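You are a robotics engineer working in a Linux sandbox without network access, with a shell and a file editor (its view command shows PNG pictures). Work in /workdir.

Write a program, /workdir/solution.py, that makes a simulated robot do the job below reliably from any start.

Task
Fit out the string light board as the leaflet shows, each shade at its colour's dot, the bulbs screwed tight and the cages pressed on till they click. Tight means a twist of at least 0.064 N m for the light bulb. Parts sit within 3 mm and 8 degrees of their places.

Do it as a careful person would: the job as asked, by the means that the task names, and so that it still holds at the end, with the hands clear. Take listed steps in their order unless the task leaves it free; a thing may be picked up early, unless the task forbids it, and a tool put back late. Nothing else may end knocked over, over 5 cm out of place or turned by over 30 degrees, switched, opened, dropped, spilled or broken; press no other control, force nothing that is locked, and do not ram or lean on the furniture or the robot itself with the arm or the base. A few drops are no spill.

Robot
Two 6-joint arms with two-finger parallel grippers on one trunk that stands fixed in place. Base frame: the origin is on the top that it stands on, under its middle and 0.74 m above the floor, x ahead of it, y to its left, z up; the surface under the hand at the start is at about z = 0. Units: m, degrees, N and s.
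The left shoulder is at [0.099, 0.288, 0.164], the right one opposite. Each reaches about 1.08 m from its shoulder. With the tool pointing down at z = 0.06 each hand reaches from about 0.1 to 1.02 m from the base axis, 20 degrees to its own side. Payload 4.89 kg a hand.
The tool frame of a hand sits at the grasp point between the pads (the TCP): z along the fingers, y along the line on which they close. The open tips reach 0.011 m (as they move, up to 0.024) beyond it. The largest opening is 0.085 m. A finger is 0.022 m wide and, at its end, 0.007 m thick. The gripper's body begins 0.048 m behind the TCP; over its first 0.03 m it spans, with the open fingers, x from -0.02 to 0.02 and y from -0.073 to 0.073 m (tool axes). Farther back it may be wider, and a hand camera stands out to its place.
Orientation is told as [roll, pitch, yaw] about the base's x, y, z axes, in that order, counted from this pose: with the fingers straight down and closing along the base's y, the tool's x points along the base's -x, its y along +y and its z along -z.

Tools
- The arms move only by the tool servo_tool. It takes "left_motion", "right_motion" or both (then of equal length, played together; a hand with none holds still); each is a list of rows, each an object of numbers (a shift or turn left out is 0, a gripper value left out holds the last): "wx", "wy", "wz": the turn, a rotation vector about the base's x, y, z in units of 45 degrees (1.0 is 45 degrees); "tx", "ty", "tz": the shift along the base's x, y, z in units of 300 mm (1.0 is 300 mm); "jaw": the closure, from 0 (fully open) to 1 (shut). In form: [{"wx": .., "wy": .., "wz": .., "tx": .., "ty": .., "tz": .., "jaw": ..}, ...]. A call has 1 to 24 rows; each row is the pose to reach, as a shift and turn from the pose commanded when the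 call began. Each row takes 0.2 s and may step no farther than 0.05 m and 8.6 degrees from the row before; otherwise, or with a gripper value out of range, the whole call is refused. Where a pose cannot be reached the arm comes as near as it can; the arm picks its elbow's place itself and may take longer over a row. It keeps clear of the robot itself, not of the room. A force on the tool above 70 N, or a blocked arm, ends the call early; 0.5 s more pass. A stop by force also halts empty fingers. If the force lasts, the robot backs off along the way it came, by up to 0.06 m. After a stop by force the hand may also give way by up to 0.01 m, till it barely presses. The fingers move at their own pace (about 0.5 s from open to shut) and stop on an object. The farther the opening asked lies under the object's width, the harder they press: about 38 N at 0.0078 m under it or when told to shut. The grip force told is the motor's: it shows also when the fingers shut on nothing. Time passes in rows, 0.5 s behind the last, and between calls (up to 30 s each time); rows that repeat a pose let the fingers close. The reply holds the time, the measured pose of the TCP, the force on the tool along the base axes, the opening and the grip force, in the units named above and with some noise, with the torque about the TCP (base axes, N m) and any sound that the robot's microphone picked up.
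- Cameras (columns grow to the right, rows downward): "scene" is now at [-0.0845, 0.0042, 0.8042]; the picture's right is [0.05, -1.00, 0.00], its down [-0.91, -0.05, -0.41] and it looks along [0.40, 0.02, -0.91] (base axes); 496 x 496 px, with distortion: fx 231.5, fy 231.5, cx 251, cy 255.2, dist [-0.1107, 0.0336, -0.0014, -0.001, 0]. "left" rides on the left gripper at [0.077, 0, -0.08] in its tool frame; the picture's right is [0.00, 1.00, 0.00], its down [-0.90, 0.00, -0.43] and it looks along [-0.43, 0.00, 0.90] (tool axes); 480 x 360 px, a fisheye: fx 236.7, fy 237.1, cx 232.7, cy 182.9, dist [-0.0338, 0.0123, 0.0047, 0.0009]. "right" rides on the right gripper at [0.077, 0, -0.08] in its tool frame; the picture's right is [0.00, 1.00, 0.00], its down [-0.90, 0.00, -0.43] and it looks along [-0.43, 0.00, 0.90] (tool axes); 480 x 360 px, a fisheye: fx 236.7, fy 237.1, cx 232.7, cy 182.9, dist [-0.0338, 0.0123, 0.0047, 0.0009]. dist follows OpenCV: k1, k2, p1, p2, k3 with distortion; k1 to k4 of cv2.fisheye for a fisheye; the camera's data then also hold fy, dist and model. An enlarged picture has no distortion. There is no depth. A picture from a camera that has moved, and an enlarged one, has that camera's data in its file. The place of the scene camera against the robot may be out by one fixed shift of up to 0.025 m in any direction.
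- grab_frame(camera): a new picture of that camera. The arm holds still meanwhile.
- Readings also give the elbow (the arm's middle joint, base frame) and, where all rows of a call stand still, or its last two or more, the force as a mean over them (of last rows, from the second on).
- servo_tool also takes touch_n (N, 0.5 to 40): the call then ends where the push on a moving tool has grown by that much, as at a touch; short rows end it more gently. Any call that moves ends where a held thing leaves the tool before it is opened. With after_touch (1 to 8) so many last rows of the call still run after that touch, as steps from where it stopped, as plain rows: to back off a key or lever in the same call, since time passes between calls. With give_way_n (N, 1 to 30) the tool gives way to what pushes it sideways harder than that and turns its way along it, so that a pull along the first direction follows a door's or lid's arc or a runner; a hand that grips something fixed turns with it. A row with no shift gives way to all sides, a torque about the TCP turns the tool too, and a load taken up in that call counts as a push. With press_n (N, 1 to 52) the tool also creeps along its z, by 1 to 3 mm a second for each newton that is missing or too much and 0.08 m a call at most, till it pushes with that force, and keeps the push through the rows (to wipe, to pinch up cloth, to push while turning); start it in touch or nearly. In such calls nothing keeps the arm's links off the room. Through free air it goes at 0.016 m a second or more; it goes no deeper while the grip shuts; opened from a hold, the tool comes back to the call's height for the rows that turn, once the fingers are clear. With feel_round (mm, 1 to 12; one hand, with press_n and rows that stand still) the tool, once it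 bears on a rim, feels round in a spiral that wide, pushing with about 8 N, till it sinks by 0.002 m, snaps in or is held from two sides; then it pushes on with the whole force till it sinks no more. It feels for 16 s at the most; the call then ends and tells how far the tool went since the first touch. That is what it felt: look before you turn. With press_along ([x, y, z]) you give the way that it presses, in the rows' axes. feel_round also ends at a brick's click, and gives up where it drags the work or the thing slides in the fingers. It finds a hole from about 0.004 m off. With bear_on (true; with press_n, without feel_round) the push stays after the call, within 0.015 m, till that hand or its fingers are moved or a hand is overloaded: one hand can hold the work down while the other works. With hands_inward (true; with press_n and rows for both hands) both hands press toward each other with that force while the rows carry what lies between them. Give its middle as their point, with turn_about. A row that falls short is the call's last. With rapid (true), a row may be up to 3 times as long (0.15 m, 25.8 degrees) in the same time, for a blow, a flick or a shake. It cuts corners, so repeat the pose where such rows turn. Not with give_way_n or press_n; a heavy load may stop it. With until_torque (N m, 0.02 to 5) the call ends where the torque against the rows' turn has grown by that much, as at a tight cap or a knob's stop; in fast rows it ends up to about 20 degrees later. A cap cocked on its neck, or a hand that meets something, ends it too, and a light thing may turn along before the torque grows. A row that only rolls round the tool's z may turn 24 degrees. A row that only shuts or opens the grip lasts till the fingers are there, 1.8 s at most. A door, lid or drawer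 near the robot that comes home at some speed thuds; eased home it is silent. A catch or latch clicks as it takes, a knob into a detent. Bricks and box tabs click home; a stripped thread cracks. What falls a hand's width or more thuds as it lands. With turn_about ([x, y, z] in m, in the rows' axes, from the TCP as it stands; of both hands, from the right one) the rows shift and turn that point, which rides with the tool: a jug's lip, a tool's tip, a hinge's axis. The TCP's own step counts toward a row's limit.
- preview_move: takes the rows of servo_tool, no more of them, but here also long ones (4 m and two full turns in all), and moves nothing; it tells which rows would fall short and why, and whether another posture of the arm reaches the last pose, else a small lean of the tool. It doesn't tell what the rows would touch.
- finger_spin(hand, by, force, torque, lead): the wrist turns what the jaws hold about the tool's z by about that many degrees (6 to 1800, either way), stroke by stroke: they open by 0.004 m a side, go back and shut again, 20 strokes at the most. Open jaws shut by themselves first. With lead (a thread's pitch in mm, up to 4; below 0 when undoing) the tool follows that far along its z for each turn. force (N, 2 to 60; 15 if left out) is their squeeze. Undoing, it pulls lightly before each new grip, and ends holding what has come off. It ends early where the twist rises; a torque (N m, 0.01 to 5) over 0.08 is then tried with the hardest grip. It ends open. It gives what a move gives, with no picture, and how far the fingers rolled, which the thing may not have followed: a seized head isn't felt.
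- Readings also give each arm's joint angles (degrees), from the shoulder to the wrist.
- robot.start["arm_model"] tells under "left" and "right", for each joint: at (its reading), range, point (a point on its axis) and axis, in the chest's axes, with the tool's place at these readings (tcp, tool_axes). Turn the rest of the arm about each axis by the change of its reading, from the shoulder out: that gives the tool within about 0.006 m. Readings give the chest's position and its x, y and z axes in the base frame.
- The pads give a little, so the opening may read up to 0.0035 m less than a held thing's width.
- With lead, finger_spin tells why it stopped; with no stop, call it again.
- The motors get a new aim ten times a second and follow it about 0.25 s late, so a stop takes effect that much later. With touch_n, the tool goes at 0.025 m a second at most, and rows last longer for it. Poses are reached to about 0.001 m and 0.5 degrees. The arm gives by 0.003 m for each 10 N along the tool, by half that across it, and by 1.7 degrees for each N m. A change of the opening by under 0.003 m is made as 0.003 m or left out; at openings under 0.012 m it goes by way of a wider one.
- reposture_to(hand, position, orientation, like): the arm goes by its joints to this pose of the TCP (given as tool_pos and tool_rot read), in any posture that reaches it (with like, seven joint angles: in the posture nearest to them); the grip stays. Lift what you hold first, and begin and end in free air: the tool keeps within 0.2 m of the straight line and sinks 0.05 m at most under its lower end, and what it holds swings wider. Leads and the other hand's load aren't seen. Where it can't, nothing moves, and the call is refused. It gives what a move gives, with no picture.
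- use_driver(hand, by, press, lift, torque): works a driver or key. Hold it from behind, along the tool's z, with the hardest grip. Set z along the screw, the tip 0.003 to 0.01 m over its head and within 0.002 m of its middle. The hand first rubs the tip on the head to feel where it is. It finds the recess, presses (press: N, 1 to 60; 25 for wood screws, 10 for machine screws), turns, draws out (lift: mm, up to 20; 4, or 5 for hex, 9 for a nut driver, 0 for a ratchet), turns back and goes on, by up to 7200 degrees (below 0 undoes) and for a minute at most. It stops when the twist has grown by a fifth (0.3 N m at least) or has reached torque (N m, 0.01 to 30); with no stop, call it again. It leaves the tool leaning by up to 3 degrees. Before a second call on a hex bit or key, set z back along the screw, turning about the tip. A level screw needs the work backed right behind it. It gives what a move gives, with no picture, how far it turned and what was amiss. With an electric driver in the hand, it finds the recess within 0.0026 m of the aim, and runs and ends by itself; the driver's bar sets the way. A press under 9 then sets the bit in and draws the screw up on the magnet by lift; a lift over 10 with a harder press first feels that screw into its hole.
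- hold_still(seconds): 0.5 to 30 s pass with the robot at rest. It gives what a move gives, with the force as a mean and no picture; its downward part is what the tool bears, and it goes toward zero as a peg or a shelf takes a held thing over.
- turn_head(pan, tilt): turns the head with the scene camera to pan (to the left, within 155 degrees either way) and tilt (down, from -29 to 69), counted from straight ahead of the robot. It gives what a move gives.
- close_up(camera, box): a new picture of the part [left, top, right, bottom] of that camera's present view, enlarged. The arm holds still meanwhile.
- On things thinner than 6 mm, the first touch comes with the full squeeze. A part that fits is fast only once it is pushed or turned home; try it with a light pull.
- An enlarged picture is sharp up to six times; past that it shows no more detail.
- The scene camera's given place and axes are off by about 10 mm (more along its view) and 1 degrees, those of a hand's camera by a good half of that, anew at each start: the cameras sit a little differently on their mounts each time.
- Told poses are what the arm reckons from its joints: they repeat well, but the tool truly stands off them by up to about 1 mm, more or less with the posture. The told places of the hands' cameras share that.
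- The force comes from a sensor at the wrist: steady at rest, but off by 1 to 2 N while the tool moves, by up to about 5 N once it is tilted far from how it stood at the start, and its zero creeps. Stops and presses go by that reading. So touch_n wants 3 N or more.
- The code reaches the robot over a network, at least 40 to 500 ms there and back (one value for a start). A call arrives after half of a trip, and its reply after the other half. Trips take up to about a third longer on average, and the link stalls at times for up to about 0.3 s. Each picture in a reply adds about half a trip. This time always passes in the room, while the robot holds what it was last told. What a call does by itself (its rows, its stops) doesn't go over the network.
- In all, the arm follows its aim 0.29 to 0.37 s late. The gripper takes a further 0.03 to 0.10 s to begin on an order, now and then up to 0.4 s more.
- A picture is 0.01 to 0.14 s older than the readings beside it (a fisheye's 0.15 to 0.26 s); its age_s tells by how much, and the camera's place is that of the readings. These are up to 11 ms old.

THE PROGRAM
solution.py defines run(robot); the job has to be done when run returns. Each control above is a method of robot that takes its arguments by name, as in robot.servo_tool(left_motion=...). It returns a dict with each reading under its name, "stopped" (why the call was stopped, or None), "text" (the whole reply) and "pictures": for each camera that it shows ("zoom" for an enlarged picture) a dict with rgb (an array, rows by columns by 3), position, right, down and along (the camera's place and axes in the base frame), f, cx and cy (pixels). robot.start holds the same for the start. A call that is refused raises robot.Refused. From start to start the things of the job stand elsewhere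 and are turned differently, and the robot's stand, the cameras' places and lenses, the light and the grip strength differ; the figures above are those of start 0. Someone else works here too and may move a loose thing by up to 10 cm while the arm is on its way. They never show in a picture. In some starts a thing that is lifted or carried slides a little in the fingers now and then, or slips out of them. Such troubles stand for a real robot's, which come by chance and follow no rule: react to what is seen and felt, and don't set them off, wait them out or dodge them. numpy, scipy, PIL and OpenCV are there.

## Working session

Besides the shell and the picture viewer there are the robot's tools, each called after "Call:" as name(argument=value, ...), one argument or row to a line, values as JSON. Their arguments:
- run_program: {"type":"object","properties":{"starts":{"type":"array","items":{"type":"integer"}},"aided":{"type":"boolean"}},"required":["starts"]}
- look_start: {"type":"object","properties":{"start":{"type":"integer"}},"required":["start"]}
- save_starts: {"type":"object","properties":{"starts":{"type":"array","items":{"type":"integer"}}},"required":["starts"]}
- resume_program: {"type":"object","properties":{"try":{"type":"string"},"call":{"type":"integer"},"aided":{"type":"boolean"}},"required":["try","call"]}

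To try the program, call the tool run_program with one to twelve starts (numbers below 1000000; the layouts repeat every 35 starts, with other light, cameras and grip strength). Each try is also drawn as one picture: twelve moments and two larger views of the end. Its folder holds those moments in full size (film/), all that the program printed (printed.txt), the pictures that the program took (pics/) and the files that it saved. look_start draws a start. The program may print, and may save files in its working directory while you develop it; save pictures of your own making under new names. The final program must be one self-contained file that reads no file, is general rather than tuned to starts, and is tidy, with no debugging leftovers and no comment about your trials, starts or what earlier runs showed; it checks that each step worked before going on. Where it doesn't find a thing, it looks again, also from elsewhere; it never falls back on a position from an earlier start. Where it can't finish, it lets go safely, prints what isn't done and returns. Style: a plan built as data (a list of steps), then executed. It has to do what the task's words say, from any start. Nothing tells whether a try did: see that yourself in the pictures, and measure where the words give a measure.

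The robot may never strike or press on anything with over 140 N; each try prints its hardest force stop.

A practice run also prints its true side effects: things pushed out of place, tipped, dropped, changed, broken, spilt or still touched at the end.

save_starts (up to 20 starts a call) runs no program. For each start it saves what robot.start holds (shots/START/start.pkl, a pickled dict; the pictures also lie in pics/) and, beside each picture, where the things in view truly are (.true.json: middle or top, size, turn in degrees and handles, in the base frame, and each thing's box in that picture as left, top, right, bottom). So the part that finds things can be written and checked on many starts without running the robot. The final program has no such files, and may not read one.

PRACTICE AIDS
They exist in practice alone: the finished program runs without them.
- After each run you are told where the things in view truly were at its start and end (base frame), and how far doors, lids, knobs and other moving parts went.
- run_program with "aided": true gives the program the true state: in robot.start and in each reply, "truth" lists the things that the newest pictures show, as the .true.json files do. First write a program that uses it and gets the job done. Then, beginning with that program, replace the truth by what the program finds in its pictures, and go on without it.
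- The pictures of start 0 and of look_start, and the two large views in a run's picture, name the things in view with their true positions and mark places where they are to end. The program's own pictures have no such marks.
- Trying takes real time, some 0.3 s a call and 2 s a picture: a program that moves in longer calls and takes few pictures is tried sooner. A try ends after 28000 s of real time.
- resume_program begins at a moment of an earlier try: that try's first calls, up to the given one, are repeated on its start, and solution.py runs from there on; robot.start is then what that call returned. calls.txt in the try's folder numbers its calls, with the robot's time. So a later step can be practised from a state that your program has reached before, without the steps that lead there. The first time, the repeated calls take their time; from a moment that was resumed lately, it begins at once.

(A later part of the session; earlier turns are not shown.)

```bash
cd /workdir && cat src/c_view.py
```

```text
# ---------------------------------------------------------------- cameras and colours

HUES = {"orange": (17, 7, 0.22), "red": (1, 8, 0.22), "yellow": (47, 7, 0.25), "green": (130, 40, 0.13),
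        "blue": (219, 20, 0.2), "pink": (334, 16, 0.12), "wood": (33, 8, 0.22)}    # hue, spread, least saturation


def ramp(value, low, high):
    return np.clip((value - low) / (high - low), 0, 1)


def likeness(colour, rgb):
    """How much each pixel, given as a multiple of the table's grey, looks like the colour: 0 to 1."""
    hsv = cv2.cvtColor(rgb.reshape(-1, 1, 3).astype(np.float32), cv2.COLOR_RGB2HSV).reshape(rgb.shape)
    hue, saturation, value = hsv[..., 0], hsv[..., 1], hsv[..., 2]
    if colour in HUES:
        middle, spread, least = HUES[colour]
        off = (hue - middle + 180) % 360 - 180
        return np.exp(-(off / spread) ** 4 / 2) * ramp(saturation, 0.6 * least, 1.4 * least) * ramp(value, 0.12, 0.22)
    warmth = (np.minimum(rgb[..., 0], rgb[..., 1]) - rgb[..., 2]) / np.maximum(value, 0.05)
    if colour == "black":
        return ramp(value, 0.62, 0.36) * ramp(saturation * value, 0.16, 0.08)
    if colour == "cream":
        return ramp(warmth, 0.025, 0.06) * ramp(saturation, 0.36, 0.26) * ramp(value + 3 * warmth, 0.85, 1.2)
    if colour == "white":
        return ramp(warmth, 0.06, 0.03) * ramp(saturation, 0.2, 0.1) * ramp(value, 1.05, 1.3)
    if colour == "metal":
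        return ramp(saturation, 0.3, 0.2)
    return np.maximum.reduce([ramp(saturation, 0.12, 0.24), ramp(value, 0.58, 0.42), ramp(value, 1.1, 1.26)])


def told_pose(picture):
    return frame(picture["position"], picture["along"], np.asarray(picture["right"], float))


def project(picture, local):
    """Pixel positions of points given in the camera's frame."""
    radius = np.maximum(np.hypot(local[..., 0], local[..., 1]), 1e-9)
    if picture.get("model") == "fisheye":
        angle = np.arctan2(radius, local[..., 2])
        scale = angle * np.polyval([*picture["dist"][::-1], 1], angle ** 2) / radius
    else:
        scale = 1 / np.maximum(local[..., 2], 1e-4)
    return (picture["cx"] + picture["f"] * scale * local[..., 0],
            picture["cy"] + picture.get("fy", picture["f"]) * scale * local[..., 1])


class Camera:
    """A hand camera: its lens, its told place on the hand and the correction found for that place."""

    def __init__(self, picture, tool):
        self.lens = picture
        self.mount = inverse(tool) @ told_pose(picture)
        self.correction = np.eye(4)

    def box_around(self, tool, points):
        """The square part of the picture that shows the points."""
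        pixels = np.array(project(self.lens, carry(inverse(tool @ self.mount @ self.correction), points)))
        rows, columns = self.lens["rgb"].shape[:2]
        half = min(np.ptp(pixels, axis=1).max() + 16, rows) / 2
        u, v = np.clip((pixels.min(axis=1) + pixels.max(axis=1)) / 2, half, (columns - half, rows - half))
        return [int(u - half), int(v - half), int(u + half), int(v + half)]


class View:
    """One picture, with its colours scaled by the table's grey and with the robot's body (balls) as a mask."""

    def __init__(self, picture, camera, tool, blockers):
        self.picture, self.camera, self.tool, self.blockers = picture, camera, tool, blockers
        self.told = told_pose(picture)
        self.rgb = cv2.GaussianBlur(picture["rgb"].astype(np.float32), (0, 0), 0.7)
        table = grid((0.26, 0), (0.28, 0.8), 0.012, 0)
        grey = self.colours(table)[self.sees(table)]
        grey = grey[(grey.min(axis=1) > 0.78 * grey.max(axis=1)) & (grey.min(axis=1) > 60)]
        self.rgb /= np.median(grey, axis=0) if len(grey) > 10 else 150

    @property
    def pose(self):
        return self.told @ self.camera.correction

    @property
    def origin(self):
        return self.pose[:3, 3]

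    def pixel_size(self, points):
        return np.linalg.norm(points - self.origin, axis=-1) / self.picture["f"]

    def colours(self, points):
        """The picture's colours at a two-dimensional array of points."""
        u, v = project(self.picture, carry(inverse(self.pose), points))
        return cv2.remap(self.rgb, u.astype(np.float32), v.astype(np.float32), cv2.INTER_LINEAR)

    def sees(self, points):
        """Which points lie in the picture and aren't hidden by the robot."""
        local = carry(inverse(self.pose), points)
        u, v = project(self.picture, local)
        rows, columns = self.rgb.shape[:2]
        depth = np.linalg.norm(local, axis=-1)
        seen = (u > 3) & (u < columns - 4) & (v > 3) & (v < rows - 4) & (local[..., 2] > 0.56 * depth)
        rays = (local[seen] / depth[seen][:, None]).astype(np.float32)
        centres = carry(inverse(self.pose), self.blockers[:, :3])
        spans, radii = np.linalg.norm(centres, axis=1), self.blockers[:, 3] + 0.0012
        ahead = (spans > radii + 0.012) & (centres[:, 2] > 0)
        along = rays @ centres[ahead].T.astype(np.float32)
        grazing = np.sqrt(spans[ahead] ** 2 - radii[ahead] ** 2)
        seen[seen] = ~((along > grazing) & (along < depth[seen][:, None] + 0.3 * radii[ahead])).any(axis=1)
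        return seen


def grid(centre, half, pixel, height):
    """Points on a level plane; rows run along y and columns along x."""
    steps = np.round(np.broadcast_to(half, 2) / pixel).astype(int)
    x, y = np.meshgrid(*(centre[k] + pixel * np.arange(-steps[k], steps[k] + 1) for k in (0, 1)))
    return np.stack([x, y, np.full(x.shape, height)], axis=-1)


# ---------------------------------------------------------------- shapes

def circle(radius, z, count=24, centre=(0, 0)):
    angles = np.linspace(0, 2 * np.pi, count, endpoint=False)
    return np.column_stack([centre[0] + radius * np.cos(angles), centre[1] + radius * np.sin(angles), np.full(count, z)])


def box_corners(x, y, z):
    return np.array([(a, b, c) for a in x for b in y for c in z], float)


# A patch of one colour in a thing's silhouette: the hull of some points, less what shows through all the holes.
Blot = namedtuple("Blot", "colour weight points holes", defaults=((),))


class Shape:
    """A round part. Each of its pieces is a colour with rows of height, inner and outer radius in millimetres.

    plain: the share of its outline that must lie on edges of a close picture for it to count as seen.
    squash: the share of its width along y that the outline has.
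    """

    def __init__(self, kind, pieces, plain=0.5, squash=1.0):
        self.kind, self.plain, self.scale = kind, plain, np.array([1, squash, 1])
        rows = np.concatenate([rows for _, rows in pieces])
        middle = (rows[:, 0].min() + rows[:, 0].max()) / 2
        self.pieces = [(colour, (np.array(rows, float) - (middle, 0, 0)) / 1000) for colour, rows in pieces]
        self.half_length = (rows[:, 0].max() - middle) / 1000
        self.radius = rows[:, 2].max() / 1000
        self.size = np.hypot(self.half_length, self.radius)
        self.flat = self.half_length < self.radius
        self.colour = pieces[-1][0]
        self.blots = self.make_blots()
        self.balls = self.make_balls()
        self.cover = np.array([(0, 0, k * max(self.half_length - 0.6 * self.radius, 0), 1.15 * self.radius)
                               for k in ((0,) if self.flat else (-1, 0, 1))])

    def make_blots(self):
        def hull(colour):
            return np.concatenate([circle(r, z) for tint, rows in self.pieces if tint == colour for z, _, r in rows])
        if self.flat:
            return [Blot(self.colour, 1, hull(self.colour), [circle(r, z) for z, r, _ in self.pieces[0][1]])]
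        if any(colour == "white" for colour, _ in self.pieces):
            return [Blot(self.colour, 0.75, hull(self.colour)), Blot("white", 0.25, hull("white"))]
        return [Blot(self.colour, 1, hull(self.colour))]

    def make_balls(self):
        radius = self.half_length if self.flat else 0.008
        heights = np.linspace(radius - self.half_length, self.half_length - radius, 1 if self.flat else 5)
        rows = np.concatenate([rows for _, rows in self.pieces])
        rings = [circle(max(np.interp(z, rows[:, 0], rows[:, 2]) - radius, 0), z, 10) for z in heights]
        return np.column_stack([np.concatenate(rings), np.full(10 * len(rings), radius)])

    def contains(self, points):
        radius, z = np.hypot(points[..., 0], points[..., 1]), points[..., 2]
        inside = np.zeros(z.shape, bool)
        for _, rows in self.pieces:
            inside |= (radius >= np.interp(z, rows[:, 0], rows[:, 1])) & (radius < np.interp(z, rows[:, 0], rows[:, 2], 0, 0))
        return inside

    def outline(self, eye):
        """Points of the silhouette seen from the eye, their outward normals and colours, in the part's frame."""
        points, tangents, outward, colours, eye = [], [], [], [], eye / self.scale
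        bearing, distance = np.arctan2(eye[1], eye[0]), max(np.hypot(eye[0], eye[1]), 1e-6)
        for colour, rows in self.pieces:
            before = len(points)
            for column, sign in ((2, 1), (1, -1)):
                for k, (z, r) in enumerate(rows[:, [0, column]]):
                    if r == 0:
                        continue
                    spokes = circle(1, 0, 12 + int(r / 0.0006))
                    end = (k == len(rows) - 1) - (k == 0)
                    points += list(spokes * r + z * UP)
                    tangents += list(np.cross(UP, spokes))
                    outward += list(sign * spokes + end * UP)
                    if end > 0 or sign < 0 or rows[k + 1, 0] - z < 0.003:
                        continue
                    rise, flare = rows[k + 1, 0] - z, rows[k + 1, column] - r
                    cosine = (r + flare / rise * (eye[2] - z)) / distance
                    for side in (-1, 1) if abs(cosine) < 1 else ():
                        spoke = heading(np.degrees(bearing + side * np.arccos(cosine)))
                        for share in np.arange(0.0012, rise, 0.0024) / rise:
                            points.append(spoke * (r + share * flare) + (z + share * rise) * UP)
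                            tangents.append(spoke * flare + rise * UP)
                            outward.append(spoke)
            colours += [colour] * (len(points) - before)
        points = np.array(points)
        rays = unit(points - eye)
        normals = unit(np.cross(tangents, rays))
        normals *= np.sign(dot(normals, np.array(outward)))[:, None]
        depths = np.linspace(-self.size, self.size, 90) - dot(points, rays)[:, None]
        passing = (points + 0.00008 * normals)[:, None] + depths[..., None] * rays[:, None]
        free = ~self.contains(passing).any(axis=1)
        return points[free] * self.scale, unit(normals[free] / self.scale), np.array(colours)[free]

    def solid(self, pose):
        return Solid(pose, (0, 0, self.half_length), self.radius)


RING_PIECES = [("orange", [(0, 13.2, 18), (1.4, 11.8, 18), (6.6, 11.8, 18), (8, 13.2, 18)])]
RING, HELD_RING = Shape("ring", RING_PIECES), Shape("ring", RING_PIECES, squash=0.63)
SHADES = {colour: Shape("shade", [(colour, [(0, 13, 29), (1.2, 11.8, 29), (3, 11.8, 29), (3.01, 26.5, 29), (17, 26.5, 29)])])
          for colour in COLOURS}
BULB = Shape("bulb", [("metal", [(0, 0, 3.5), (4, 0, 6.5), (19, 0, 6.5)]),
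                      ("white", [(19, 0, 14.5), (29, 0, 14.5)]),
                      ("cream", [(29, 0, 14.5), (37, 0, 17.7), (43, 0, 18.55), (66.5, 0, 18.55), (71, 0, 16.9), (74, 0, 12)])],
             plain=0.35)
CAGE = Shape("cage", [("black", [(0, 22.4, 25.4), (15.5, 22.4, 25.4)]),
                      ("black", [(39.5, 22.4, 25.4), (56, 22.4, 25.4)]),
                      ("black", [(73, 0, 12.6), (76, 0, 12.6)])], plain=0.3)

# The board's frame lies on the table under its middle socket; x points away from the dots, y to the red one.
SOCKET_Y = 0.078 * np.arange(2, -3, -1)
DOT_X, DOT_Z, DOT_RADIUS = -0.0297, 0.0205, 0.0085
PLANK = Solid(shift(-0.001, -0.014, 0.010), (0.040, 0.230, 0.010), 0)
SWITCH_BOX = Solid(shift(0, -0.215, 0.030), (0.027, 0.017, 0.012), 0)
SOCKETS = [Solid(shift(0, y, 0.02), (0, 0, height), radius)
           for y in SOCKET_Y for height, radius in ((0.025, 0.016), (0.041, 0.0114))]
SOCKET_COVER = np.array([(0, y, z, 0.02) for y in SOCKET_Y for z in (0.028, 0.048)])
BOARD_BLOTS = [Blot("wood", 0.4, box_corners((-0.041, 0.039), (-0.244, 0.216), (0.02,)))] + [
    Blot(colour, 0.12, circle(DOT_RADIUS, DOT_Z, 12, (DOT_X, y))) for colour, y in zip(COLOURS, SOCKET_Y)]

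TABLE = Solid(shift(0.4, 0, -0.05), (0.6, 2, 0.05), 0)
TRAY = Solid(shift(z=0.013), (0.021, 0.146, 0.013), 0)
TRAY_BLOTS = [Blot("wood", 1, box_corners((-0.021, 0.021), (-0.146, 0.146), (0, 0.026)))]

# The leaflet's frame lies under the middle of its lower edge; the sheet leans back along x, before the wall.
LEAFLET_TO_WALL, NEAREST_WALL = 0.19, 0.66
LEAFLET = [Solid(turn(y=20) @ shift(0.01, 0, 0.15), (0.01, 0.212, 0.155), 0),
           Solid(shift(0.13, 0, 0.1), (0.07, 0.212, 0.1), 0)]
LEAFLET_BLOTS = [Blot("anything", 1, carry(turn(y=20), box_corners((0,), (-0.21, 0.21), (0.004, 0.14))))]


def wall_at(x):
    return Solid(shift(x + 0.5), (0.5, 2, 2), 0)


def placed(pose, solids):
    return [solid._replace(pose=pose @ solid.pose) for solid in solids]
```

```bash
cd /workdir && cat src/d_find.py
```

```text
# ---------------------------------------------------------------- finding things

TABLE_CENTRE, TABLE_HALF = (0.33, 0.0), (0.34, 0.72)


def shadow(points, eye, height):
    """Where the rays from the eye through the points meet a level plane."""
    drop = np.maximum(eye[2] - points[:, 2:], 0.02)
    return eye[:2] + (points[:, :2] - eye[:2]) * (eye[2] - height) / drop


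def stencil(blot, pose, eye, height, half, pixel):
    """A blot's silhouette on the plane around the pose: positive inside, negative on a band around it."""
    steps = np.round(np.asarray(half) / pixel).astype(int)

    def fill(points):
        corners = (shadow(carry(pose, points), eye, height) - pose[:2, 3]) / pixel + steps
        mask = np.zeros(2 * steps[::-1] + 1, np.uint8)
        return cv2.fillConvexPoly(mask, cv2.convexHull(np.round(16 * corners).astype(np.int32)), 1, shift=4)

    inside = fill(blot.points)
    around = cv2.dilate(inside, cv2.getStructuringElement(cv2.MORPH_ELLIPSE, (7, 7)))
    if blot.holes:
        inside -= np.minimum.reduce([inside] + [fill(hole) for hole in blot.holes])
    around -= inside
    return (blot.weight * (inside / max(inside.sum(), 1) - around / max(around.sum(), 1))).astype(np.float32)


def match(views, blots, poses, reach, half, pixel):
    """Shifts each pose over the table by up to the reach; gives the best shift of each as (score, pose), best first."""
    centre, height = poses[0][:2, 3], np.mean(carry(poses[0], blots[0].points)[:, 2].clip(0, 0.04))
    half = np.round(np.broadcast_to(half, 2) / pixel) * pixel
    reach = np.round(np.broadcast_to(reach, 2) / pixel) * pixel
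    points = grid(centre, half + reach, pixel, height)
    scores, weights = [0.0] * len(poses), [0.0] * len(poses)
    for view in views:
        seen, rgb = view.sees(points).astype(np.float32), view.colours(points)
        for blot in blots:
            like = likeness(blot.colour, rgb).astype(np.float32)
            if blot.colour == "black":    # a cage's windows count as part of it
                like = (like + cv2.morphologyEx(like, cv2.MORPH_CLOSE, np.ones((7, 7)))) / 2
            evidence = (like - 0.5) * seen
            for k, pose in enumerate(poses):
                mask = stencil(blot, pose, view.origin, height, half, pixel)
                scores[k] = scores[k] + cv2.matchTemplate(evidence, mask, cv2.TM_CCORR)
                weights[k] = weights[k] + (cv2.matchTemplate(seen, np.abs(mask), cv2.TM_CCORR) / 2
                                           if seen.min() == 0 else blot.weight)
    found = []
    for pose, score, weight in zip(poses, scores, weights):
        _, best, _, at = cv2.minMaxLoc((score / np.maximum(weight, 0.8 + 0.3 * (len(views) - 1))).astype(np.float32))
        found.append((best, shift(*(np.array(at) * pixel - reach)) @ pose))
    return sorted(found, key=lambda item: -item[0])


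def find_flat(views, blots, half, centre=TABLE_CENTRE, reach=(0.3, 0.45), pixel=0.004):
    """The best place of the board, the tray or the leaflet, which all stand across the table."""
    poses = [shift(*centre) @ turn(z=yaw) for yaw in range(-24, 25, 4)]
    pose = match(views, blots, poses, reach, half, pixel)[0][1]
    return match(views, blots, [pose @ turn(z=yaw) for yaw in np.arange(-3, 3.1)], 0.012, half, pixel * 0.6)[0]


def edge_offsets(view, points, normals, colours, reach):
    """How far outside each point, along its normal, a patch of its colour ends; and how plain that edge is."""
    pixel = view.pixel_size(points)[:, None]
    count = int(2 * max(reach / np.median(pixel), 2)) + 6
    offsets = np.arange(-count, count + 1) * pixel / 2
    rgb = view.colours(points[:, None] + offsets[..., None] * normals[:, None])
    like = np.zeros(offsets.shape)
    for colour in set(colours):
        like[colours == colour] = likeness(colour, rgb[colours == colour])
    change = np.linalg.norm(rgb[:, 8:-4] - rgb[:, 4:-8], axis=-1)
    inside, outside = np.maximum(like[:, :-12], like[:, 2:-10]), np.minimum(like[:, 12:], like[:, 10:-2])
    plain = np.where(np.isin(colours, ("metal", "white"))[:, None], 0.3, np.clip(inside - outside, 0, 1) + 0.1 * inside)
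    offsets = offsets[:, 6:-6]
    strength = change * plain * np.exp(-0.5 * (offsets / np.maximum(reach, 2 * pixel)) ** 2)
    rows, peak = np.arange(len(points)), strength.argmax(axis=1)
    near = np.abs(np.arange(offsets.shape[1]) - peak[:, None]) <= 3
    top = np.maximum(change - 0.75 * change[rows, peak][:, None], 0) * near + 1e-9 * near
    return dot(top, offsets) / top.sum(axis=1), np.minimum(change[rows, peak] * plain[rows, peak] / 0.06, 1)


def robust_step(jacobian, offsets, weights, scale, prior_rows, prior_offsets):
    """The least-squares step that heeds the prior and gives little weight to offsets far beyond the scale."""
    step = np.zeros(jacobian.shape[1])
    for _ in range(6):
        trust = weights / (1 + ((offsets - jacobian @ step) / scale) ** 2) ** 2 / (3 * scale) ** 2
        step = np.linalg.solve((jacobian.T * trust) @ jacobian + prior_rows.T @ prior_rows,
                               (jacobian.T * trust) @ offsets + prior_rows.T @ prior_offsets)
    return step


def nudged(pose, step):
    """The pose shifted, and turned about its own origin, by a step in base axes."""
    moved = turn(*np.degrees(step[3:6])) @ pose
    moved[:3, 3] = pose[:3, 3] + step[:3]
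    return moved


def fit(views, outline, pose, spread, axes=np.eye(3), reach=0.005):
    """Moves a pose till its outline lies on the edges in the views; gives it with the share of edges found.

    spread: how far it may shift along (m) and turn about (degrees) each of the axes.
    """
    first, support = pose, 0.0
    prior = np.kron(np.eye(2), axes.T) / np.r_[spread[:3], np.radians(spread[3:])][:, None]
    for share in (1, 0.7, 0.45, 0.3, 0.2, 0.2):
        rows = []
        for view in views:
            points, normals, colours = outline(carry(inverse(pose), view.origin))
            points, normals = carry(pose, points), normals @ pose[:3, :3].T
            seen = view.sees(points)
            if seen.sum() > 5:
                points, normals = points[seen], normals[seen]
                rows.append(np.column_stack([normals, np.cross(points - pose[:3, 3], normals), *edge_offsets(
                    view, points, normals, colours[seen], share * reach), view.pixel_size(points)]))
        if not rows:
            return first, 0.0
        rows = np.concatenate(rows)
        scale = np.maximum(0.5 * share * reach, 0.6 * rows[:, 8])
        so_far = np.r_[pose[:3, 3] - first[:3, 3], np.radians(turn_between(first, pose))]
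        step = robust_step(rows[:, :6], rows[:, 6], rows[:, 7], scale, prior, -prior @ so_far)
        close = np.abs(rows[:, 6] - rows[:, :6] @ step) < np.maximum(0.0007, rows[:, 8])
        pose, support = nudged(pose, step), np.sum(rows[:, 7] * close) / max(len(rows), 30)
    return pose, support


def best_fit(views, shape, guesses, spread, axes=np.eye(3)):
    """The fit of a part that finds the most edges, from the guesses tried in turn till one is beyond doubt."""
    best = guesses[0], 0.0
    for guess in guesses:
        best = max(best, fit(views, shape.outline, guess, spread, axes), key=lambda item: item[1])
        if best[1] > 1.7 * shape.plain:
            break
    return best


def dot_outline(eye):
    """The rims of the board's five dots."""
    spokes = np.tile(circle(1, 0, 28), (5, 1))
    points = np.repeat([(DOT_X, y, DOT_Z) for y in SOCKET_Y], 28, axis=0) + DOT_RADIUS * spokes
    normals = unit(np.cross(np.cross(UP, spokes), points - eye))
    return points, normals * np.sign(dot(normals, spokes))[:, None], np.repeat(COLOURS, 28)


def fit_board(views, pose, reach=0.005):
    level = frame((*pose[:2, 3], 0), UP, pose[:3, 0])
    return fit(views, dot_outline, level, (0.02, 0.02, 0.0003, 0.01, 0.01, 5), reach=reach)


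def calibrate(views, boards):
    """Corrects a camera's place on its hand from views of the board, each with a rough pose of the board in it.

    Gives the board's pose and the share of the dots' edges that agree with it.
    """
    camera, board = views[0].camera, boards[0]
    sightings = [dot_sightings(view, fit_board([view], rough)[0]) for view, rough in zip(views, boards)]

    def errors(step):
        camera.correction = nudged(np.eye(4), step[:6])
        pose = nudged(board, np.r_[step[6:8], 0, 0, 0, step[8]])
        off = [dot(carry(inverse(view.pose) @ pose, points), planes) for view, (points, planes) in zip(views, sightings)]
        return np.concatenate(off + [step[:6] * (0.02, 0.02, 0.02, 0.01, 0.01, 0.01)])

    step = least_squares(errors, np.zeros(9), x_scale=0.01, loss="soft_l1", f_scale=0.001).x
    step = least_squares(errors, step, x_scale=0.01, loss="cauchy", f_scale=0.0003).x
    agreed = np.sum(np.abs(errors(step)) < 0.0007) / max(len(errors(step)), 200)
    return nudged(board, np.r_[step[6:8], 0, 0, 0, step[8]]), agreed


def dot_sightings(view, board):
    """The rim points of the dots that the view shows plainly, each with the camera-frame plane it was seen in."""
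    back = inverse(view.pose)
    rims, normals, colours = dot_outline(carry(inverse(board), view.origin))
    points, normals = carry(board, rims), normals @ board[:3, :3].T
    offsets, weights = edge_offsets(view, points, normals, colours, 0.002)
    good = view.sees(points) & (weights > 0.5)
    good &= np.repeat(good.reshape(5, -1).mean(axis=1) > 0.6, len(good) // 5)
    rays = unit(carry(back, points + offsets[:, None] * normals))
    normals = normals @ back[:3, :3].T
    return rims[good], unit(normals - dot(normals, rays)[:, None] * rays)[good]


def resting_poses(shape, centre, anyhow=False):
    """The ways a part usually rests at a place on the table; with anyhow, also on top of things and leaning."""
    def lying(tilt, height, step=15):
        return [frame((*centre[:2], height), (turn(z=yaw) @ turn(y=tilt))[:3, 2]) for yaw in range(0, 360, step)]

    upright = shape.half_length + (0.007 if shape is BULB else 0)
    poses = [shift(*centre[:2], upright)] + ([] if shape.flat else lying(90, shape.radius))
    if shape is BULB or anyhow:
        poses += lying(45, (shape.half_length + shape.radius * (0.3 if shape is BULB else 1)) * 0.7, 30)
    if anyhow:
        poses += [shift(*centre[:2], shape.half_length + 0.02)] + lying(90, shape.radius + 0.015, 30)
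        poses += [frame((*centre[:2], shape.half_length), -UP)]
    return poses


def locate(view, shape, pose):
    """The exact pose of a part that is about at this pose, or None if the view doesn't show it there."""
    half = 1.6 * shape.size + 0.012
    for anyhow in (False, True):
        likely = match([view], shape.blots, resting_poses(shape, pose[:3, 3], anyhow), 0.02, half, 0.002)
        guesses = [pose] + [guess for _, guess in likely[:4 if anyhow else 2]]
        found, support = best_fit([view], shape, guesses, (0.008, 0.008, 0.004, 12, 12, 12))
        if support > shape.plain:
            return settled(view, shape, found)
    return None


def settled(view, shape, pose):
    """A pose that is nearly one of rest on the table is fitted again as just that."""
    if shape is RING and pose[2, 2] < 0:
        pose = pose @ turn(x=180)
    standing = resting_poses(shape, pose[:3, 3])[0]
    for rest in (standing, frame((*pose[:2, 3], shape.radius), pose[:3, 2] * (1, 1, 0))):
        if abs(rest[2, 3] - pose[2, 3]) < 0.0035 and angle_between(rest[:3, 2], pose[:3, 2]) < 7:
            return fit([view], shape.outline, rest, (0.005, 0.005, 0.0001, 0.1, 0.1, 8), reach=0.003)[0]
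    return pose


def best_views(views, point, count=3):
    """The views that look most steeply at the point and see all round it."""
    around = point + circle(0.025, 0, 8)
    useful = [view for view in views if view.sees(around).sum() >= 6]
    return sorted(useful, key=lambda view: angle_between(view.origin - point, UP))[:count]


def plan_map(views, colour, points, steepness=6):
    """The likeness to a colour on a grid, as a mean over the views that see each point, the steep ones foremost."""
    total, weight = 0.0, 1e-6
    for view in views:
        steep = unit(view.origin - points)[..., 2] ** steepness * view.sees(points)
        total, weight = total + steep * likeness(colour, view.colours(points)), weight + steep
    return (total / weight).astype(np.float32)


def find_parts(views, shape, ignore, anyhow):
    """The poses that parts of a shape may have as (score, pose); none inside the solids to be ignored."""
    pixel = 0.003
    points = grid(TABLE_CENTRE, TABLE_HALF, pixel, 0.8 * shape.half_length)
    width = int(1.7 * shape.radius / pixel) | 1
    blobs = cv2.blur(plan_map(views, shape.colour, points), (width, width))
    blobs[distances(points, ignore) < 0] = 0
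    found = []
    for _ in range(30):
        _, best, _, (column, row) = cv2.minMaxLoc(blobs)
        if best < (0.12 if shape is RING else 0.25):
            break
        seed = points[row, column]
        cv2.circle(blobs, (column, row), int((shape.radius + 0.008) / pixel), 0, -1)
        steep = best_views(views, seed)
        if steep:
            found += match(steep, shape.blots, resting_poses(shape, seed, anyhow), 0.024, 1.6 * shape.size + 0.012, 0.002)
    return [(score, pose) for score, pose in found if score > 0.15 and distances(pose[:3, 3], ignore) > 0]


def find_clutter(views, known):
    """Boxes round whatever else stands on the table."""
    pixel, height = 0.004, 0.07
    points = grid(TABLE_CENTRE, TABLE_HALF, pixel, 0.008)
    like = plan_map(views, "anything", points, 2)
    glare = np.minimum(cv2.morphologyEx(like, cv2.MORPH_OPEN, np.ones((13, 13))), 0.5)
    taken = (like > 0.5 + 0.7 * glare) & (distances(points, known) > 0.02)
    taken = cv2.morphologyEx(taken.astype(np.uint8), cv2.MORPH_OPEN, np.ones((3, 3)))
    boxes = []
    for contour in cv2.findContours(taken, cv2.RETR_EXTERNAL, cv2.CHAIN_APPROX_SIMPLE)[0]:
        middle, size, yaw = cv2.minAreaRect(contour)
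        pose = shift(*(points[0, 0, :2] + pixel * np.array(middle)), height / 2) @ turn(z=yaw)
        boxes.append(Solid(pose, (*(pixel * np.array(size) / 2), height / 2), pixel))
    return boxes
```

```bash
cd /workdir && cat src/b_arm.py; cat build.sh exp.sh; cat dev/x_press.py; ls dev tools runs; cat dev/harness.py 2>/dev/null
```

```text
# ---------------------------------------------------------------- the robot's body and its surroundings

Solid = namedtuple("Solid", "pose half radius")    # a box of half sizes, grown sideways by a radius

JOINT_LOW = np.array([-160, -88, 8, -58, 25, -168])
JOINT_HIGH = np.array([160, 105, 156, 265, 155, 168])
ARM_FEET = [Solid(shift(0.06, y, 0.1), (0, 0, 0.1), 0.085) for y in (0.42, -0.42)]
HEAD_POST = [
    Solid(shift(0, 0, 0.04), (0, 0, 0.04), 0.046),
    Solid(shift(0.01, 0, 0.09), (0.064, 0.028, 0.012), 0),
    Solid(frame((-0.06, 0, 0.45), (-0.19, 0, 1)), (0, 0, 0.36), 0.022),
]


def distances(points, solids):
    """How far each point is from the nearest of the solids; below zero inside one."""
    nearest = np.full(points.shape[:-1], 1.0)
    for pose, half, radius in solids:
        over = np.abs((points - pose[:3, 3]) @ pose[:3, :3]) - half
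        x, y, z = over[..., 0], over[..., 1], over[..., 2]
        side = np.hypot(np.maximum(x, 0), np.maximum(y, 0)) + np.minimum(np.maximum(x, y), 0) - radius
        gap = np.hypot(np.maximum(side, 0), np.maximum(z, 0)) + np.minimum(np.maximum(side, z), 0)
        nearest = np.minimum(nearest, gap)
    return nearest


def gap_to(balls, solids):
    """For each set of balls (rows of x, y, z, radius), the smallest gap to any of the solids."""
    return (distances(balls[..., :3], solids) - balls[..., 3]).min(axis=-1)


def gap_between(balls, others):
    """For each set of balls, the smallest gap to any of the other balls."""
    a, b = balls[..., :3], others[..., :3]
    apart = np.sqrt(np.abs(dot(a, a)[..., :, None] + dot(b, b)[..., None, :] - 2 * a @ np.swapaxes(b, -1, -2)))
    return (apart - balls[..., :, None, 3] - others[..., None, :, 3]).min(axis=(-1, -2))


def moved_balls(poses, balls):
    centres = carry(poses, balls[:, :3])
    return np.concatenate([centres, np.broadcast_to(balls[:, 3:], centres.shape[:-1] + (1,))], axis=-1)


def tip_reach(opening):
    """How far the finger tips stand beyond the TCP at an opening."""
    return float(np.interp(opening, (0, 0.017, 0.033, 0.043, 0.051, 0.058, 0.068, 0.085),
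                           (0.024, 0.0241, 0.0232, 0.0221, 0.0208, 0.0193, 0.0166, 0.011)))


def finger_balls(opening):
    tip, inner = tip_reach(opening), opening / 2
    one = [(x, inner + 0.0038, tip - back, 0.0038) for x in (-0.0075, 0, 0.0075) for back in (0.0038, 0.012)]
    one += [(x, inner + 0.006, tip - back, 0.006) for x in (-0.0055, 0.0055) for back in (0.022, 0.033)]
    one += [(x, inner + out, tip - back, 0.010) for x in (-0.009, 0.009) for out, back in ((0.01, 0.047), (0.022, 0.052))]
    one += [(0, (inner + 0.076) / 2, (tip - 0.137) / 2, 0.017), (0, 0.054, -0.085, 0.019)]
    return np.array([(x, side * y, z, r) for side in (-1, 1) for x, y, z, r in one])


PALM_BALLS = np.array(
    [(0, y, -0.069, 0.021) for y in (-0.022, 0, 0.022)]
    + [(0, 0, z, 0.041) for z in (-0.115, -0.145, -0.175, -0.205)]
    + [(0.079, 0, -0.095, 0.026), (0.05, 0, -0.11, 0.022)])


def gripper_balls(opening):
    return np.concatenate([finger_balls(opening), PALM_BALLS])


class Arm:
    """One arm's kinematics, worked out as for the left one and mirrored for the right."""

    LINKS = ((0, 1, 3, 0.075), (1, 2, 3, 0.06), (2, 3, 10, 0.052), (3, 4, 3, 0.058),
             (4, 5, 10, 0.041), (5, 6, 3, 0.043), (6, 7, 3, 0.043))
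    NEAR_BASE = 16    # so many of the balls make up the foot, the shoulder and the upper arm

    def __init__(self, side):
        self.side = side
        self.mirror = np.array([1.0, side, 1.0])
        self.base = np.array([0.06, 0.42, 0.164])

    def wrist(self, position, z):
        """The wrist's centre, the arm plane's axes and the fifth joint's axis, all mirrored to the left."""
        centre = position - 0.242 * z
        out = centre - self.base
        span = np.maximum(np.hypot(out[..., 0], out[..., 1]), 1e-6)
        bearing = np.arctan2(out[..., 1], out[..., 0]) + np.arcsin(np.minimum(0.134 / span, 1))
        ahead = np.stack([np.cos(bearing), np.sin(bearing), 0 * bearing], axis=-1)
        across = np.cross(UP, ahead)
        return centre, span, bearing, ahead, across, unit(np.cross(z, across))

    def posture(self, poses):
        """For tool poses: the six joint angles, whether the arm can take them, and the arm's balls."""
        x, z, position = (poses[:, :3, k] * self.mirror for k in (0, 2, 3))
        centre, span, bearing, ahead, across, axis = self.wrist(position, z)
        crook = centre - 0.1 * axis
        reach, rise = dot(crook - self.base, ahead), crook[:, 2] - self.base[2]
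        bend = np.arccos(np.clip((reach ** 2 + rise ** 2 - 0.425 ** 2 - 0.392 ** 2) / (2 * 0.425 * 0.392), -1, 1))
        lean = np.arctan2(reach, rise) - np.arctan2(0.392 * np.sin(bend), 0.425 + 0.392 * np.cos(bend))
        pitch = np.arctan2(-axis[:, 2], dot(axis, ahead))
        joints = np.degrees(np.column_stack([
            -bearing, lean, bend, lean + bend - pitch, np.arccos(np.clip(-dot(z, across), -1, 1)),
            np.arctan2(dot(x, np.cross(z, axis)), -dot(x, axis))]))
        able = ((joints > JOINT_LOW) & (joints < JOINT_HIGH)).all(axis=1) & (span > 0.16) & (reach > 0.03)
        shoulder = self.base - 0.138 * across
        elbow = shoulder + 0.425 * (np.sin(lean)[:, None] * ahead + np.cos(lean)[:, None] * UP)
        ends = [self.base * (1, 1, 0) + 0 * ahead, self.base + 0 * ahead, shoulder, elbow, elbow + 0.131 * across,
                crook + 0.127 * across, crook, centre]
        balls = [np.column_stack([(ends[a] + (ends[b] - ends[a]) * k / count) * self.mirror, np.full(len(poses), radius)])
                 for a, b, count, radius in self.LINKS for k in range(1, count + 1)]
        return joints, able, np.stack(balls, axis=1)

    def roll(self, pose):
        return self.posture(pose[None])[0][0, 5]

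    def clockwise_room(self, pose):
        """How many degrees the wrist can still turn a screw in."""
        return JOINT_HIGH[5] - 4 + self.side * self.roll(pose)

    def sided(self, pose):
        """A pose given for the left hand, as it is for this one."""
        flip = np.diag([*self.mirror, 1])
        return flip @ pose @ flip

    def leg(self, start, goal, swing=False):
        """Close-set poses from start to goal, straight or swinging round the arm's base."""
        rolls = np.radians([self.roll(start), self.roll(goal)])
        a, b = start[:3, 3] * self.mirror, goal[:3, 3] * self.mirror
        count = 2 + int(max(np.linalg.norm(b - a) / 0.006, angle_between(start[:3, 2], goal[:3, 2]) / 2,
                            np.degrees(abs(rolls[1] - rolls[0])) / 3))
        share = np.linspace(0, 1, count)[:, None]
        position = a + share * (b - a)
        if swing:
            first, last = (complex(*(p - self.base)[:2]) for p in (a, b))
            around = (abs(first) + share * (abs(last) - abs(first))) * np.exp(
                1j * (np.angle(first) + share * (np.angle(last) - np.angle(first))))
            position[:, :2] = self.base[:2] + np.column_stack([around.real, around.imag])
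        z = unit(start[:3, 2] + share * (goal[:3, 2] - start[:3, 2])) * self.mirror
        axis = self.wrist(position, z)[-1]
        roll = rolls[0] + share * (rolls[1] - rolls[0])
        x = -np.cos(roll) * axis + np.sin(roll) * np.cross(z, axis)
        x, z, position = x * self.mirror, z * self.mirror, position * self.mirror
        poses = np.tile(np.eye(4), (count, 1, 1))
        poses[:, :3] = np.stack([x, np.cross(z, x), z, position], axis=-1)
        return poses


#!/bin/bash
# build.sh [final] | [stop N] | [resume RUN STEP [STOP]]
cd /workdir
cat src/*.py > solution.py
[ "$1" = final ] && exit 0
cat dev/harness.py >> solution.py
[ "$1" = stop ] && echo "STOP_AT = $2" >> solution.py
if [ "$1" = resume ]; then python3 - "$2" "$3" "${4:-99}" <<'P'
import sys,pickle,base64
n,b=pickle.load(open(f'/workdir/runs/{sys.argv[1]}/meta.pkl','rb'))['states'][int(sys.argv[2])]
open('/workdir/solution.py','a').write(f"RESUME = ({sys.argv[2]}, {n}, {base64.b64encode(b)!r})\nSTOP_AT = {sys.argv[3]}\n"); print('call',n)
P
fi
python3 -c "
import os; os.chdir('/tmp'); exec(compile(open('/workdir/solution.py').read(),'s','exec'))"
#!/bin/bash
# exp.sh FILE RUN:STEP ...   embeds the job states of those runs; the one whose camera fits the start is used
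cd /workdir
cat src/*.py dev/harness.py > solution.py
f=$1; shift
python3 - "$@" <<'P'
import sys,pickle,base64
S=[]
for a in sys.argv[1:]:
    r,k=a.split(':'); S.append(base64.b64encode(pickle.load(open(f'/workdir/runs/{r}/meta.pkl','rb'))['states'][int(k)][1]))
open('/workdir/solution.py','a').write(f"EXP_STATES = {S!r}\n")
P
cat dev/exp_run.py $f >> solution.py
python3 -c "
import os; os.chdir('/tmp'); exec(compile(open('/workdir/solution.py').read(),'s','exec'))"
def experiment(job, rig, bench, hand):
    socket = min(range(5), key=lambda k: np.linalg.norm(bench.seat(k, 0)[:2, 3] - hand.pose[:2, 3]))
    step = PLAN[socket]; hand.load = None
    W = 0.012
    for k in range(3):
        ok, pose = job.sits(step, 0.049)
        print("sits", ok, [(t["centre"], t.get("tilt")) for t in _S["truth"] if "ring" in t["name"] and t["centre"][2] > 0.02 and abs(t["centre"][1] - hand.pose[1, 3]) < 0.03])
        if ok: break
        rig.grip(hand, W)
        seat = bench.seat(socket, 0)
        def at(z, r=0.0, a=0.0): return shift(*(r * heading(a))) @ seat @ hand_pose((0, 0, z + tip_reach(W)))
        rig.slide(hand, at(0.074))
        N = 24
        poses = [at(0.072 - 0.008 * min(k / 36, 1), 0.005 * min((k + 1) / 3, 1), 30 * k) for k in range(48)]
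        for i in range(0, 48, 6):
            try: rig.follow(hand, poses[i:i + 6])
            except Setback as e: print(e)
        rig.slide(hand, at(0.078))
dev:
cal0.py
exp008.py
exp_run.py
harness.py
lib.py
prof.py
selfcol.py
t_cal.py
t_fit.py
t_plan.py
t_prof.py
t_survey.py
x_collect.py
x_hand.py
x_press.py
x_ring.py

runs:
002_start1
003_start0
004_start0
005_start0
006_start0
006_start14
006_start2
006_start6
007_start0
008_start0
008_start2
009_start0
010_start0
010_start1
010_start10
010_start11
010_start2
010_start3
010_start4
010_start5
010_start6
010_start7
010_start8
010_start9
011_start2
012_start2
013_start0
013_start2
014_start0
014_start2
014_start4
014_start7
014_start9
015_start0
015_start2
015_start4
015_start6
015_start7
015_start9
016_start2
016_start4
016_start7
017_start4
018_start2
019_start4
020_start2
020_start4
020_start7
021_start2
021_start4
021_start7

tools:
base0.py
brief.sh
mont.py


# ================= development harness (not part of the program) =================
import pickle as _pk, io as _io, base64 as _b64, time as _tm, os as _os, traceback as _tb
RESUME = None
_LOG = open("log.txt", "w")
_S = dict(n=0, t=0.0, truth=[], pics=0, meta=[], depth=0, job=None, last=None)
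_NAMES = {RING: "ring", HELD_RING: "heldring", BULB: "bulb", CAGE: "cage", **{v: k for k, v in SHADES.items()}}
_os.makedirs("ov", exist_ok=True)
def _f(a, k=1000, d=1): return "(" + ",".join(f"{x*k:.{d}f}" for x in np.ravel(a)) + ")"
def log(*a): print(f"{_S['n']:4d} {_S['t']:6.1f} " + "  " * _S["depth"], *a, file=_LOG, flush=True)
MAX_SETBACKS, MAX_T = 8, 2200
class _Abort(Exception): pass
class _Spy:
    def __init__(s, robot): s.r, s.start, s.Refused = robot, robot.start, robot.Refused
    def __getattr__(s, name):
        f = getattr(s.r, name)
        def g(**kw):
            try: rep = f(**kw)
            except s.Refused as e:
                log("REFUSED", name, e); raise
            _S["n"] += 1; _S["t"] = rep.get("t", _S["t"])
            if rep.get("pictures"):
                _S["pics"] += 1; _S["truth"] = rep.get("truth") or []
            for h in ("left", "right"):
                rows = kw.get(h + "_motion")
                if rows or (name in ("finger_spin",) and kw.get("hand") == h):
                    o = {k: v for k, v in kw.items() if "motion" not in k}
                    log(f". {h[0].upper()} {len(rows or [])}r", _f(rep[h + "_tool_pos"]), _f(rep[h + "_tool_rot"], 1, 0), f"w{rep[h+'_grip_width']*1e3:.1f} g{rep[h+'_gripper_force']:.1f}",
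                        "F" + _f(rep[h + "_wrist_force"], 1), f"Tz{rep[h+'_wrist_torque'][2]:.3f}", o or "", (rep["stopped"] or "")[:70], rep.get("heard") or "")
            if kw.get("feel_round"): log("FEEL", rep["text"][-330:].replace("\n", " | "))
            if name == "hold_still": log(". still", *[f"{h[0]}:Tz{rep[h+'_wrist_torque'][2]:.3f} Fz{rep[h+'_wrist_force'][2]:.1f}" for h in ("left", "right")], rep.get("heard") or "")
            return rep
        return g
def _truth_near(kind, p):
    key = {"ring": "ring", "shade": "shade", "bulb": "bulb", "cage": "cage", "board": "board"}[kind]
    c = [t for t in _S["truth"] if key in t["name"] and "centre" in t]
    if not c: return ""
    t = min(c, key=lambda t: np.linalg.norm(np.array(t["centre"]) - p))
    return f"err{_f(p - np.array(t['centre']))} tilt{t.get('tilt', 0)} yaw{t.get('yaw', 0)}"
def _overlay(view, pts, tag):
    im = view.picture["rgb"].copy()
    for P, col in pts:
        P = P[view.sees(P)]
        if len(P):
            u, v = project(view.picture, carry(inverse(view.pose), P))
            for a, b in zip(u, v): cv2.circle(im, (int(a * 16), int(b * 16)), 13, col, -1, cv2.LINE_AA, 4)
    cv2.putText(im, f"{_S['n']} {tag}", (4, 18), 0, 0.55, (255, 255, 255), 2); cv2.putText(im, f"{_S['n']} {tag}", (4, 18), 0, 0.55, (0, 0, 0), 1)
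    cv2.imwrite(f"ov/{_S['n']:04d}_{tag.split()[0]}.jpg", im[..., ::-1], [1, 85])
def _outl(view, shape, pose): return carry(pose, shape.outline(carry(inverse(pose), view.origin))[0])
def _wrap(cls, name, show=lambda *a, **k: "", after=None):
    if not hasattr(cls, name): return
    f = getattr(cls, name)
    def g(self, *a, **k):
        log(name, show(self, *a, **k)); _S["depth"] += 1; t0 = _tm.process_time()
        try: r = f(self, *a, **k)
        except Setback as e:
            if not getattr(e, "seen", 0):
                log("SETBACK", e); e.seen = 1; _S["setbacks"] = _S.get("setbacks", 0) + 1
                if _S["setbacks"] > MAX_SETBACKS or _S["t"] > MAX_T: raise _Abort()
            raise
        finally: _S["depth"] -= 1
        if after: after(self, r, *a, **k)
        return r
    g.__name__ = name; setattr(cls, name, g)
_pic = Rig.picture
def _picture(self, hand, points=None):
    v = _pic(self, hand, points); _S["last"] = v
    _S["meta"].append(dict(n=_S["n"], k=_S["pics"], hand=hand.name, tool=v.tool, blockers=v.blockers.astype(np.float32), correction=hand.camera.correction, width=hand.width,
                           truth=_S["truth"], picture={k: x for k, x in v.picture.items() if k != "rgb"}))
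    return v
Rig.picture = _picture
_bf = best_fit
def best_fit(views, shape, guesses, *a, **k):
    r = _bf(views, shape, guesses, *a, **k)
    log(f"fit {shape.kind} sup{r[1]:.2f} at{_f(r[0][:3,3])} tilt{angle_between(r[0][:3,2], UP):.1f} moved{_f(r[0][:3,3]-guesses[0][:3,3])}", _truth_near(shape.kind, r[0][:3, 3]))
    _S["meta"][-1].setdefault("fits", []).append((_NAMES[shape], guesses[0], r))
    _overlay(views[0], [(_outl(views[0], shape, r[0]), (0, 255, 255))], f"{shape.kind} {r[1]:.2f}")
    return r
_fb = fit_board
def fit_board(views, pose, *a, **k):
    r = _fb(views, pose, *a, **k)
    if _S["job"] and len(_S["job"].calibrated) == 2:
        log(f"fit board sup{r[1]:.2f} moved{_f(r[0][:2,3]-pose[:2,3])} {turn_between(pose, r[0])[2]:.2f}deg")
        _S["meta"][-1]["board"] = (pose, r)
    return r
_cal = calibrate
def calibrate(views, boards):
    r = _cal(views, boards); c = views[0].camera.correction
    log(f"cal n{len(views)} agreed{r[1]:.2f} board{_f(r[0][:2,3])} corr{_f(c[:3,3])}{_f(turn_between(np.eye(4), c), 1, 2)}"); return r
_cp = choose_pick
def choose_pick(*a, **k):
    t0 = _tm.process_time(); p = _cp(*a, **k)
    log(f"pick {p.hand.name} part{_f(p.part.pose[:3,3], d=0)} tilt{angle_between(p.tool[:3,2], -UP):.0f} gap{p.gap*1e3:.1f} open{p.opening*1e3:.0f} cost{p.hold.cost} cpu{_tm.process_time()-t0:.1f}"); return p
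def _after_survey(self, r, *a, **k):
    b = self.bench
    log("missing", [b.missing(x) for x in STOCK], "clutter", len(b.clutter))
    for p in b.loose: log("  loose", _NAMES[p.shape], _f(p.pose[:3, 3], d=0), f"tilt{angle_between(p.pose[:3,2], UP):.0f}")
def _after_load(self, r, hand, *a, **k): log("grasp", _f(hand.grasp[:3, 3]), _f(hand.grasp[:3, 2], 1, 3))
_st = lambda self, step, *a, **k: f"{_NAMES[step.shape]} {step.socket}"
_wrap(Job, "survey", after=_after_survey); _wrap(Job, "sight_load", after=_after_load)
for _n in ("calibrate", "fetch", "hand_over", "put_down", "recover", "close_on", "let_go", "stand_clear", "sight_part", "start_thread", "review", "settle", "seat_ring", "lower", "line_up", "stroke", "inspect"): _wrap(Job, _n)
_wrap(Rig, "home_in", lambda self, hand, goal: _f(goal[:3, 3]))
_wrap(Job, "sits", _st, lambda self, r, *a, **k: log("->", r[0]))
for _n in {s.action.__name__ for s in PLAN}: _wrap(Job, _n, _st)
PLAN = [s._replace(action=getattr(Job, s.action.__name__)) for s in PLAN]
class _P(_pk.Pickler):
    def persistent_id(s, o):
        if isinstance(o, Shape): return ("shape", _NAMES[o])
        if isinstance(o, _Spy): return ("robot",)
        if isinstance(o, type) and o in (Job, Rig, Hand, Arm, Camera, Bench, Part, Solid, Step): return ("cls", o.__name__)
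        if callable(o) and getattr(Job, getattr(o, "__name__", ""), None) is o: return ("act", o.__name__)
        if isinstance(o, np.ndarray) and o.dtype == np.uint8 and o.ndim == 3: return ("img", o.shape)
class _U(_pk.Unpickler):
    def persistent_load(s, i):
        return ({v: k for k, v in _NAMES.items()}[i[1]] if i[0] == "shape" else _S["spy"] if i[0] == "robot" else globals()[i[1]] if i[0] == "cls"
                else getattr(Job, i[1]) if i[0] == "act" else np.zeros(i[1], np.uint8))
_att = Job.attempt
_STATES = {}
def _attempt(self, action, *a):
    _S["job"] = self
    if a and a[0] in PLAN:
        k = PLAN.index(a[0])
        if RESUME and k < RESUME[0] or k >= STOP_AT: return True
        if k not in _STATES:
            b = _io.BytesIO(); _P(b).dump(self); _STATES[k] = (_S["n"], b.getvalue())
        log(f"=== step {k}")
    elif RESUME and action.__name__ in ("rise", "survey"): return True
    return _att(self, action, *a)
Job.attempt = _attempt
STOP_AT = 99
_run = run
def run(robot):
    spy = _S["spy"] = _Spy(robot); t0 = _tm.process_time()
    if RESUME:
        _S["n"] = RESUME[1]; job = _U(_io.BytesIO(_b64.b64decode(RESUME[2]))).load()
        def init(self, robot): self.__dict__.update(job.__dict__)
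        Job.__init__ = init
    try: _run(spy)
    except _Abort: print("ABORTED")
    except Exception:
        log(_tb.format_exc()); raise
    finally:
        _pk.dump(dict(meta=_S["meta"], states=_STATES), open("meta.pkl", "wb"))
        print(f"calls {_S['n']} t {_S['t']:.0f} pics {_S['pics']} cpu {_tm.process_time()-t0:.0f}")
```

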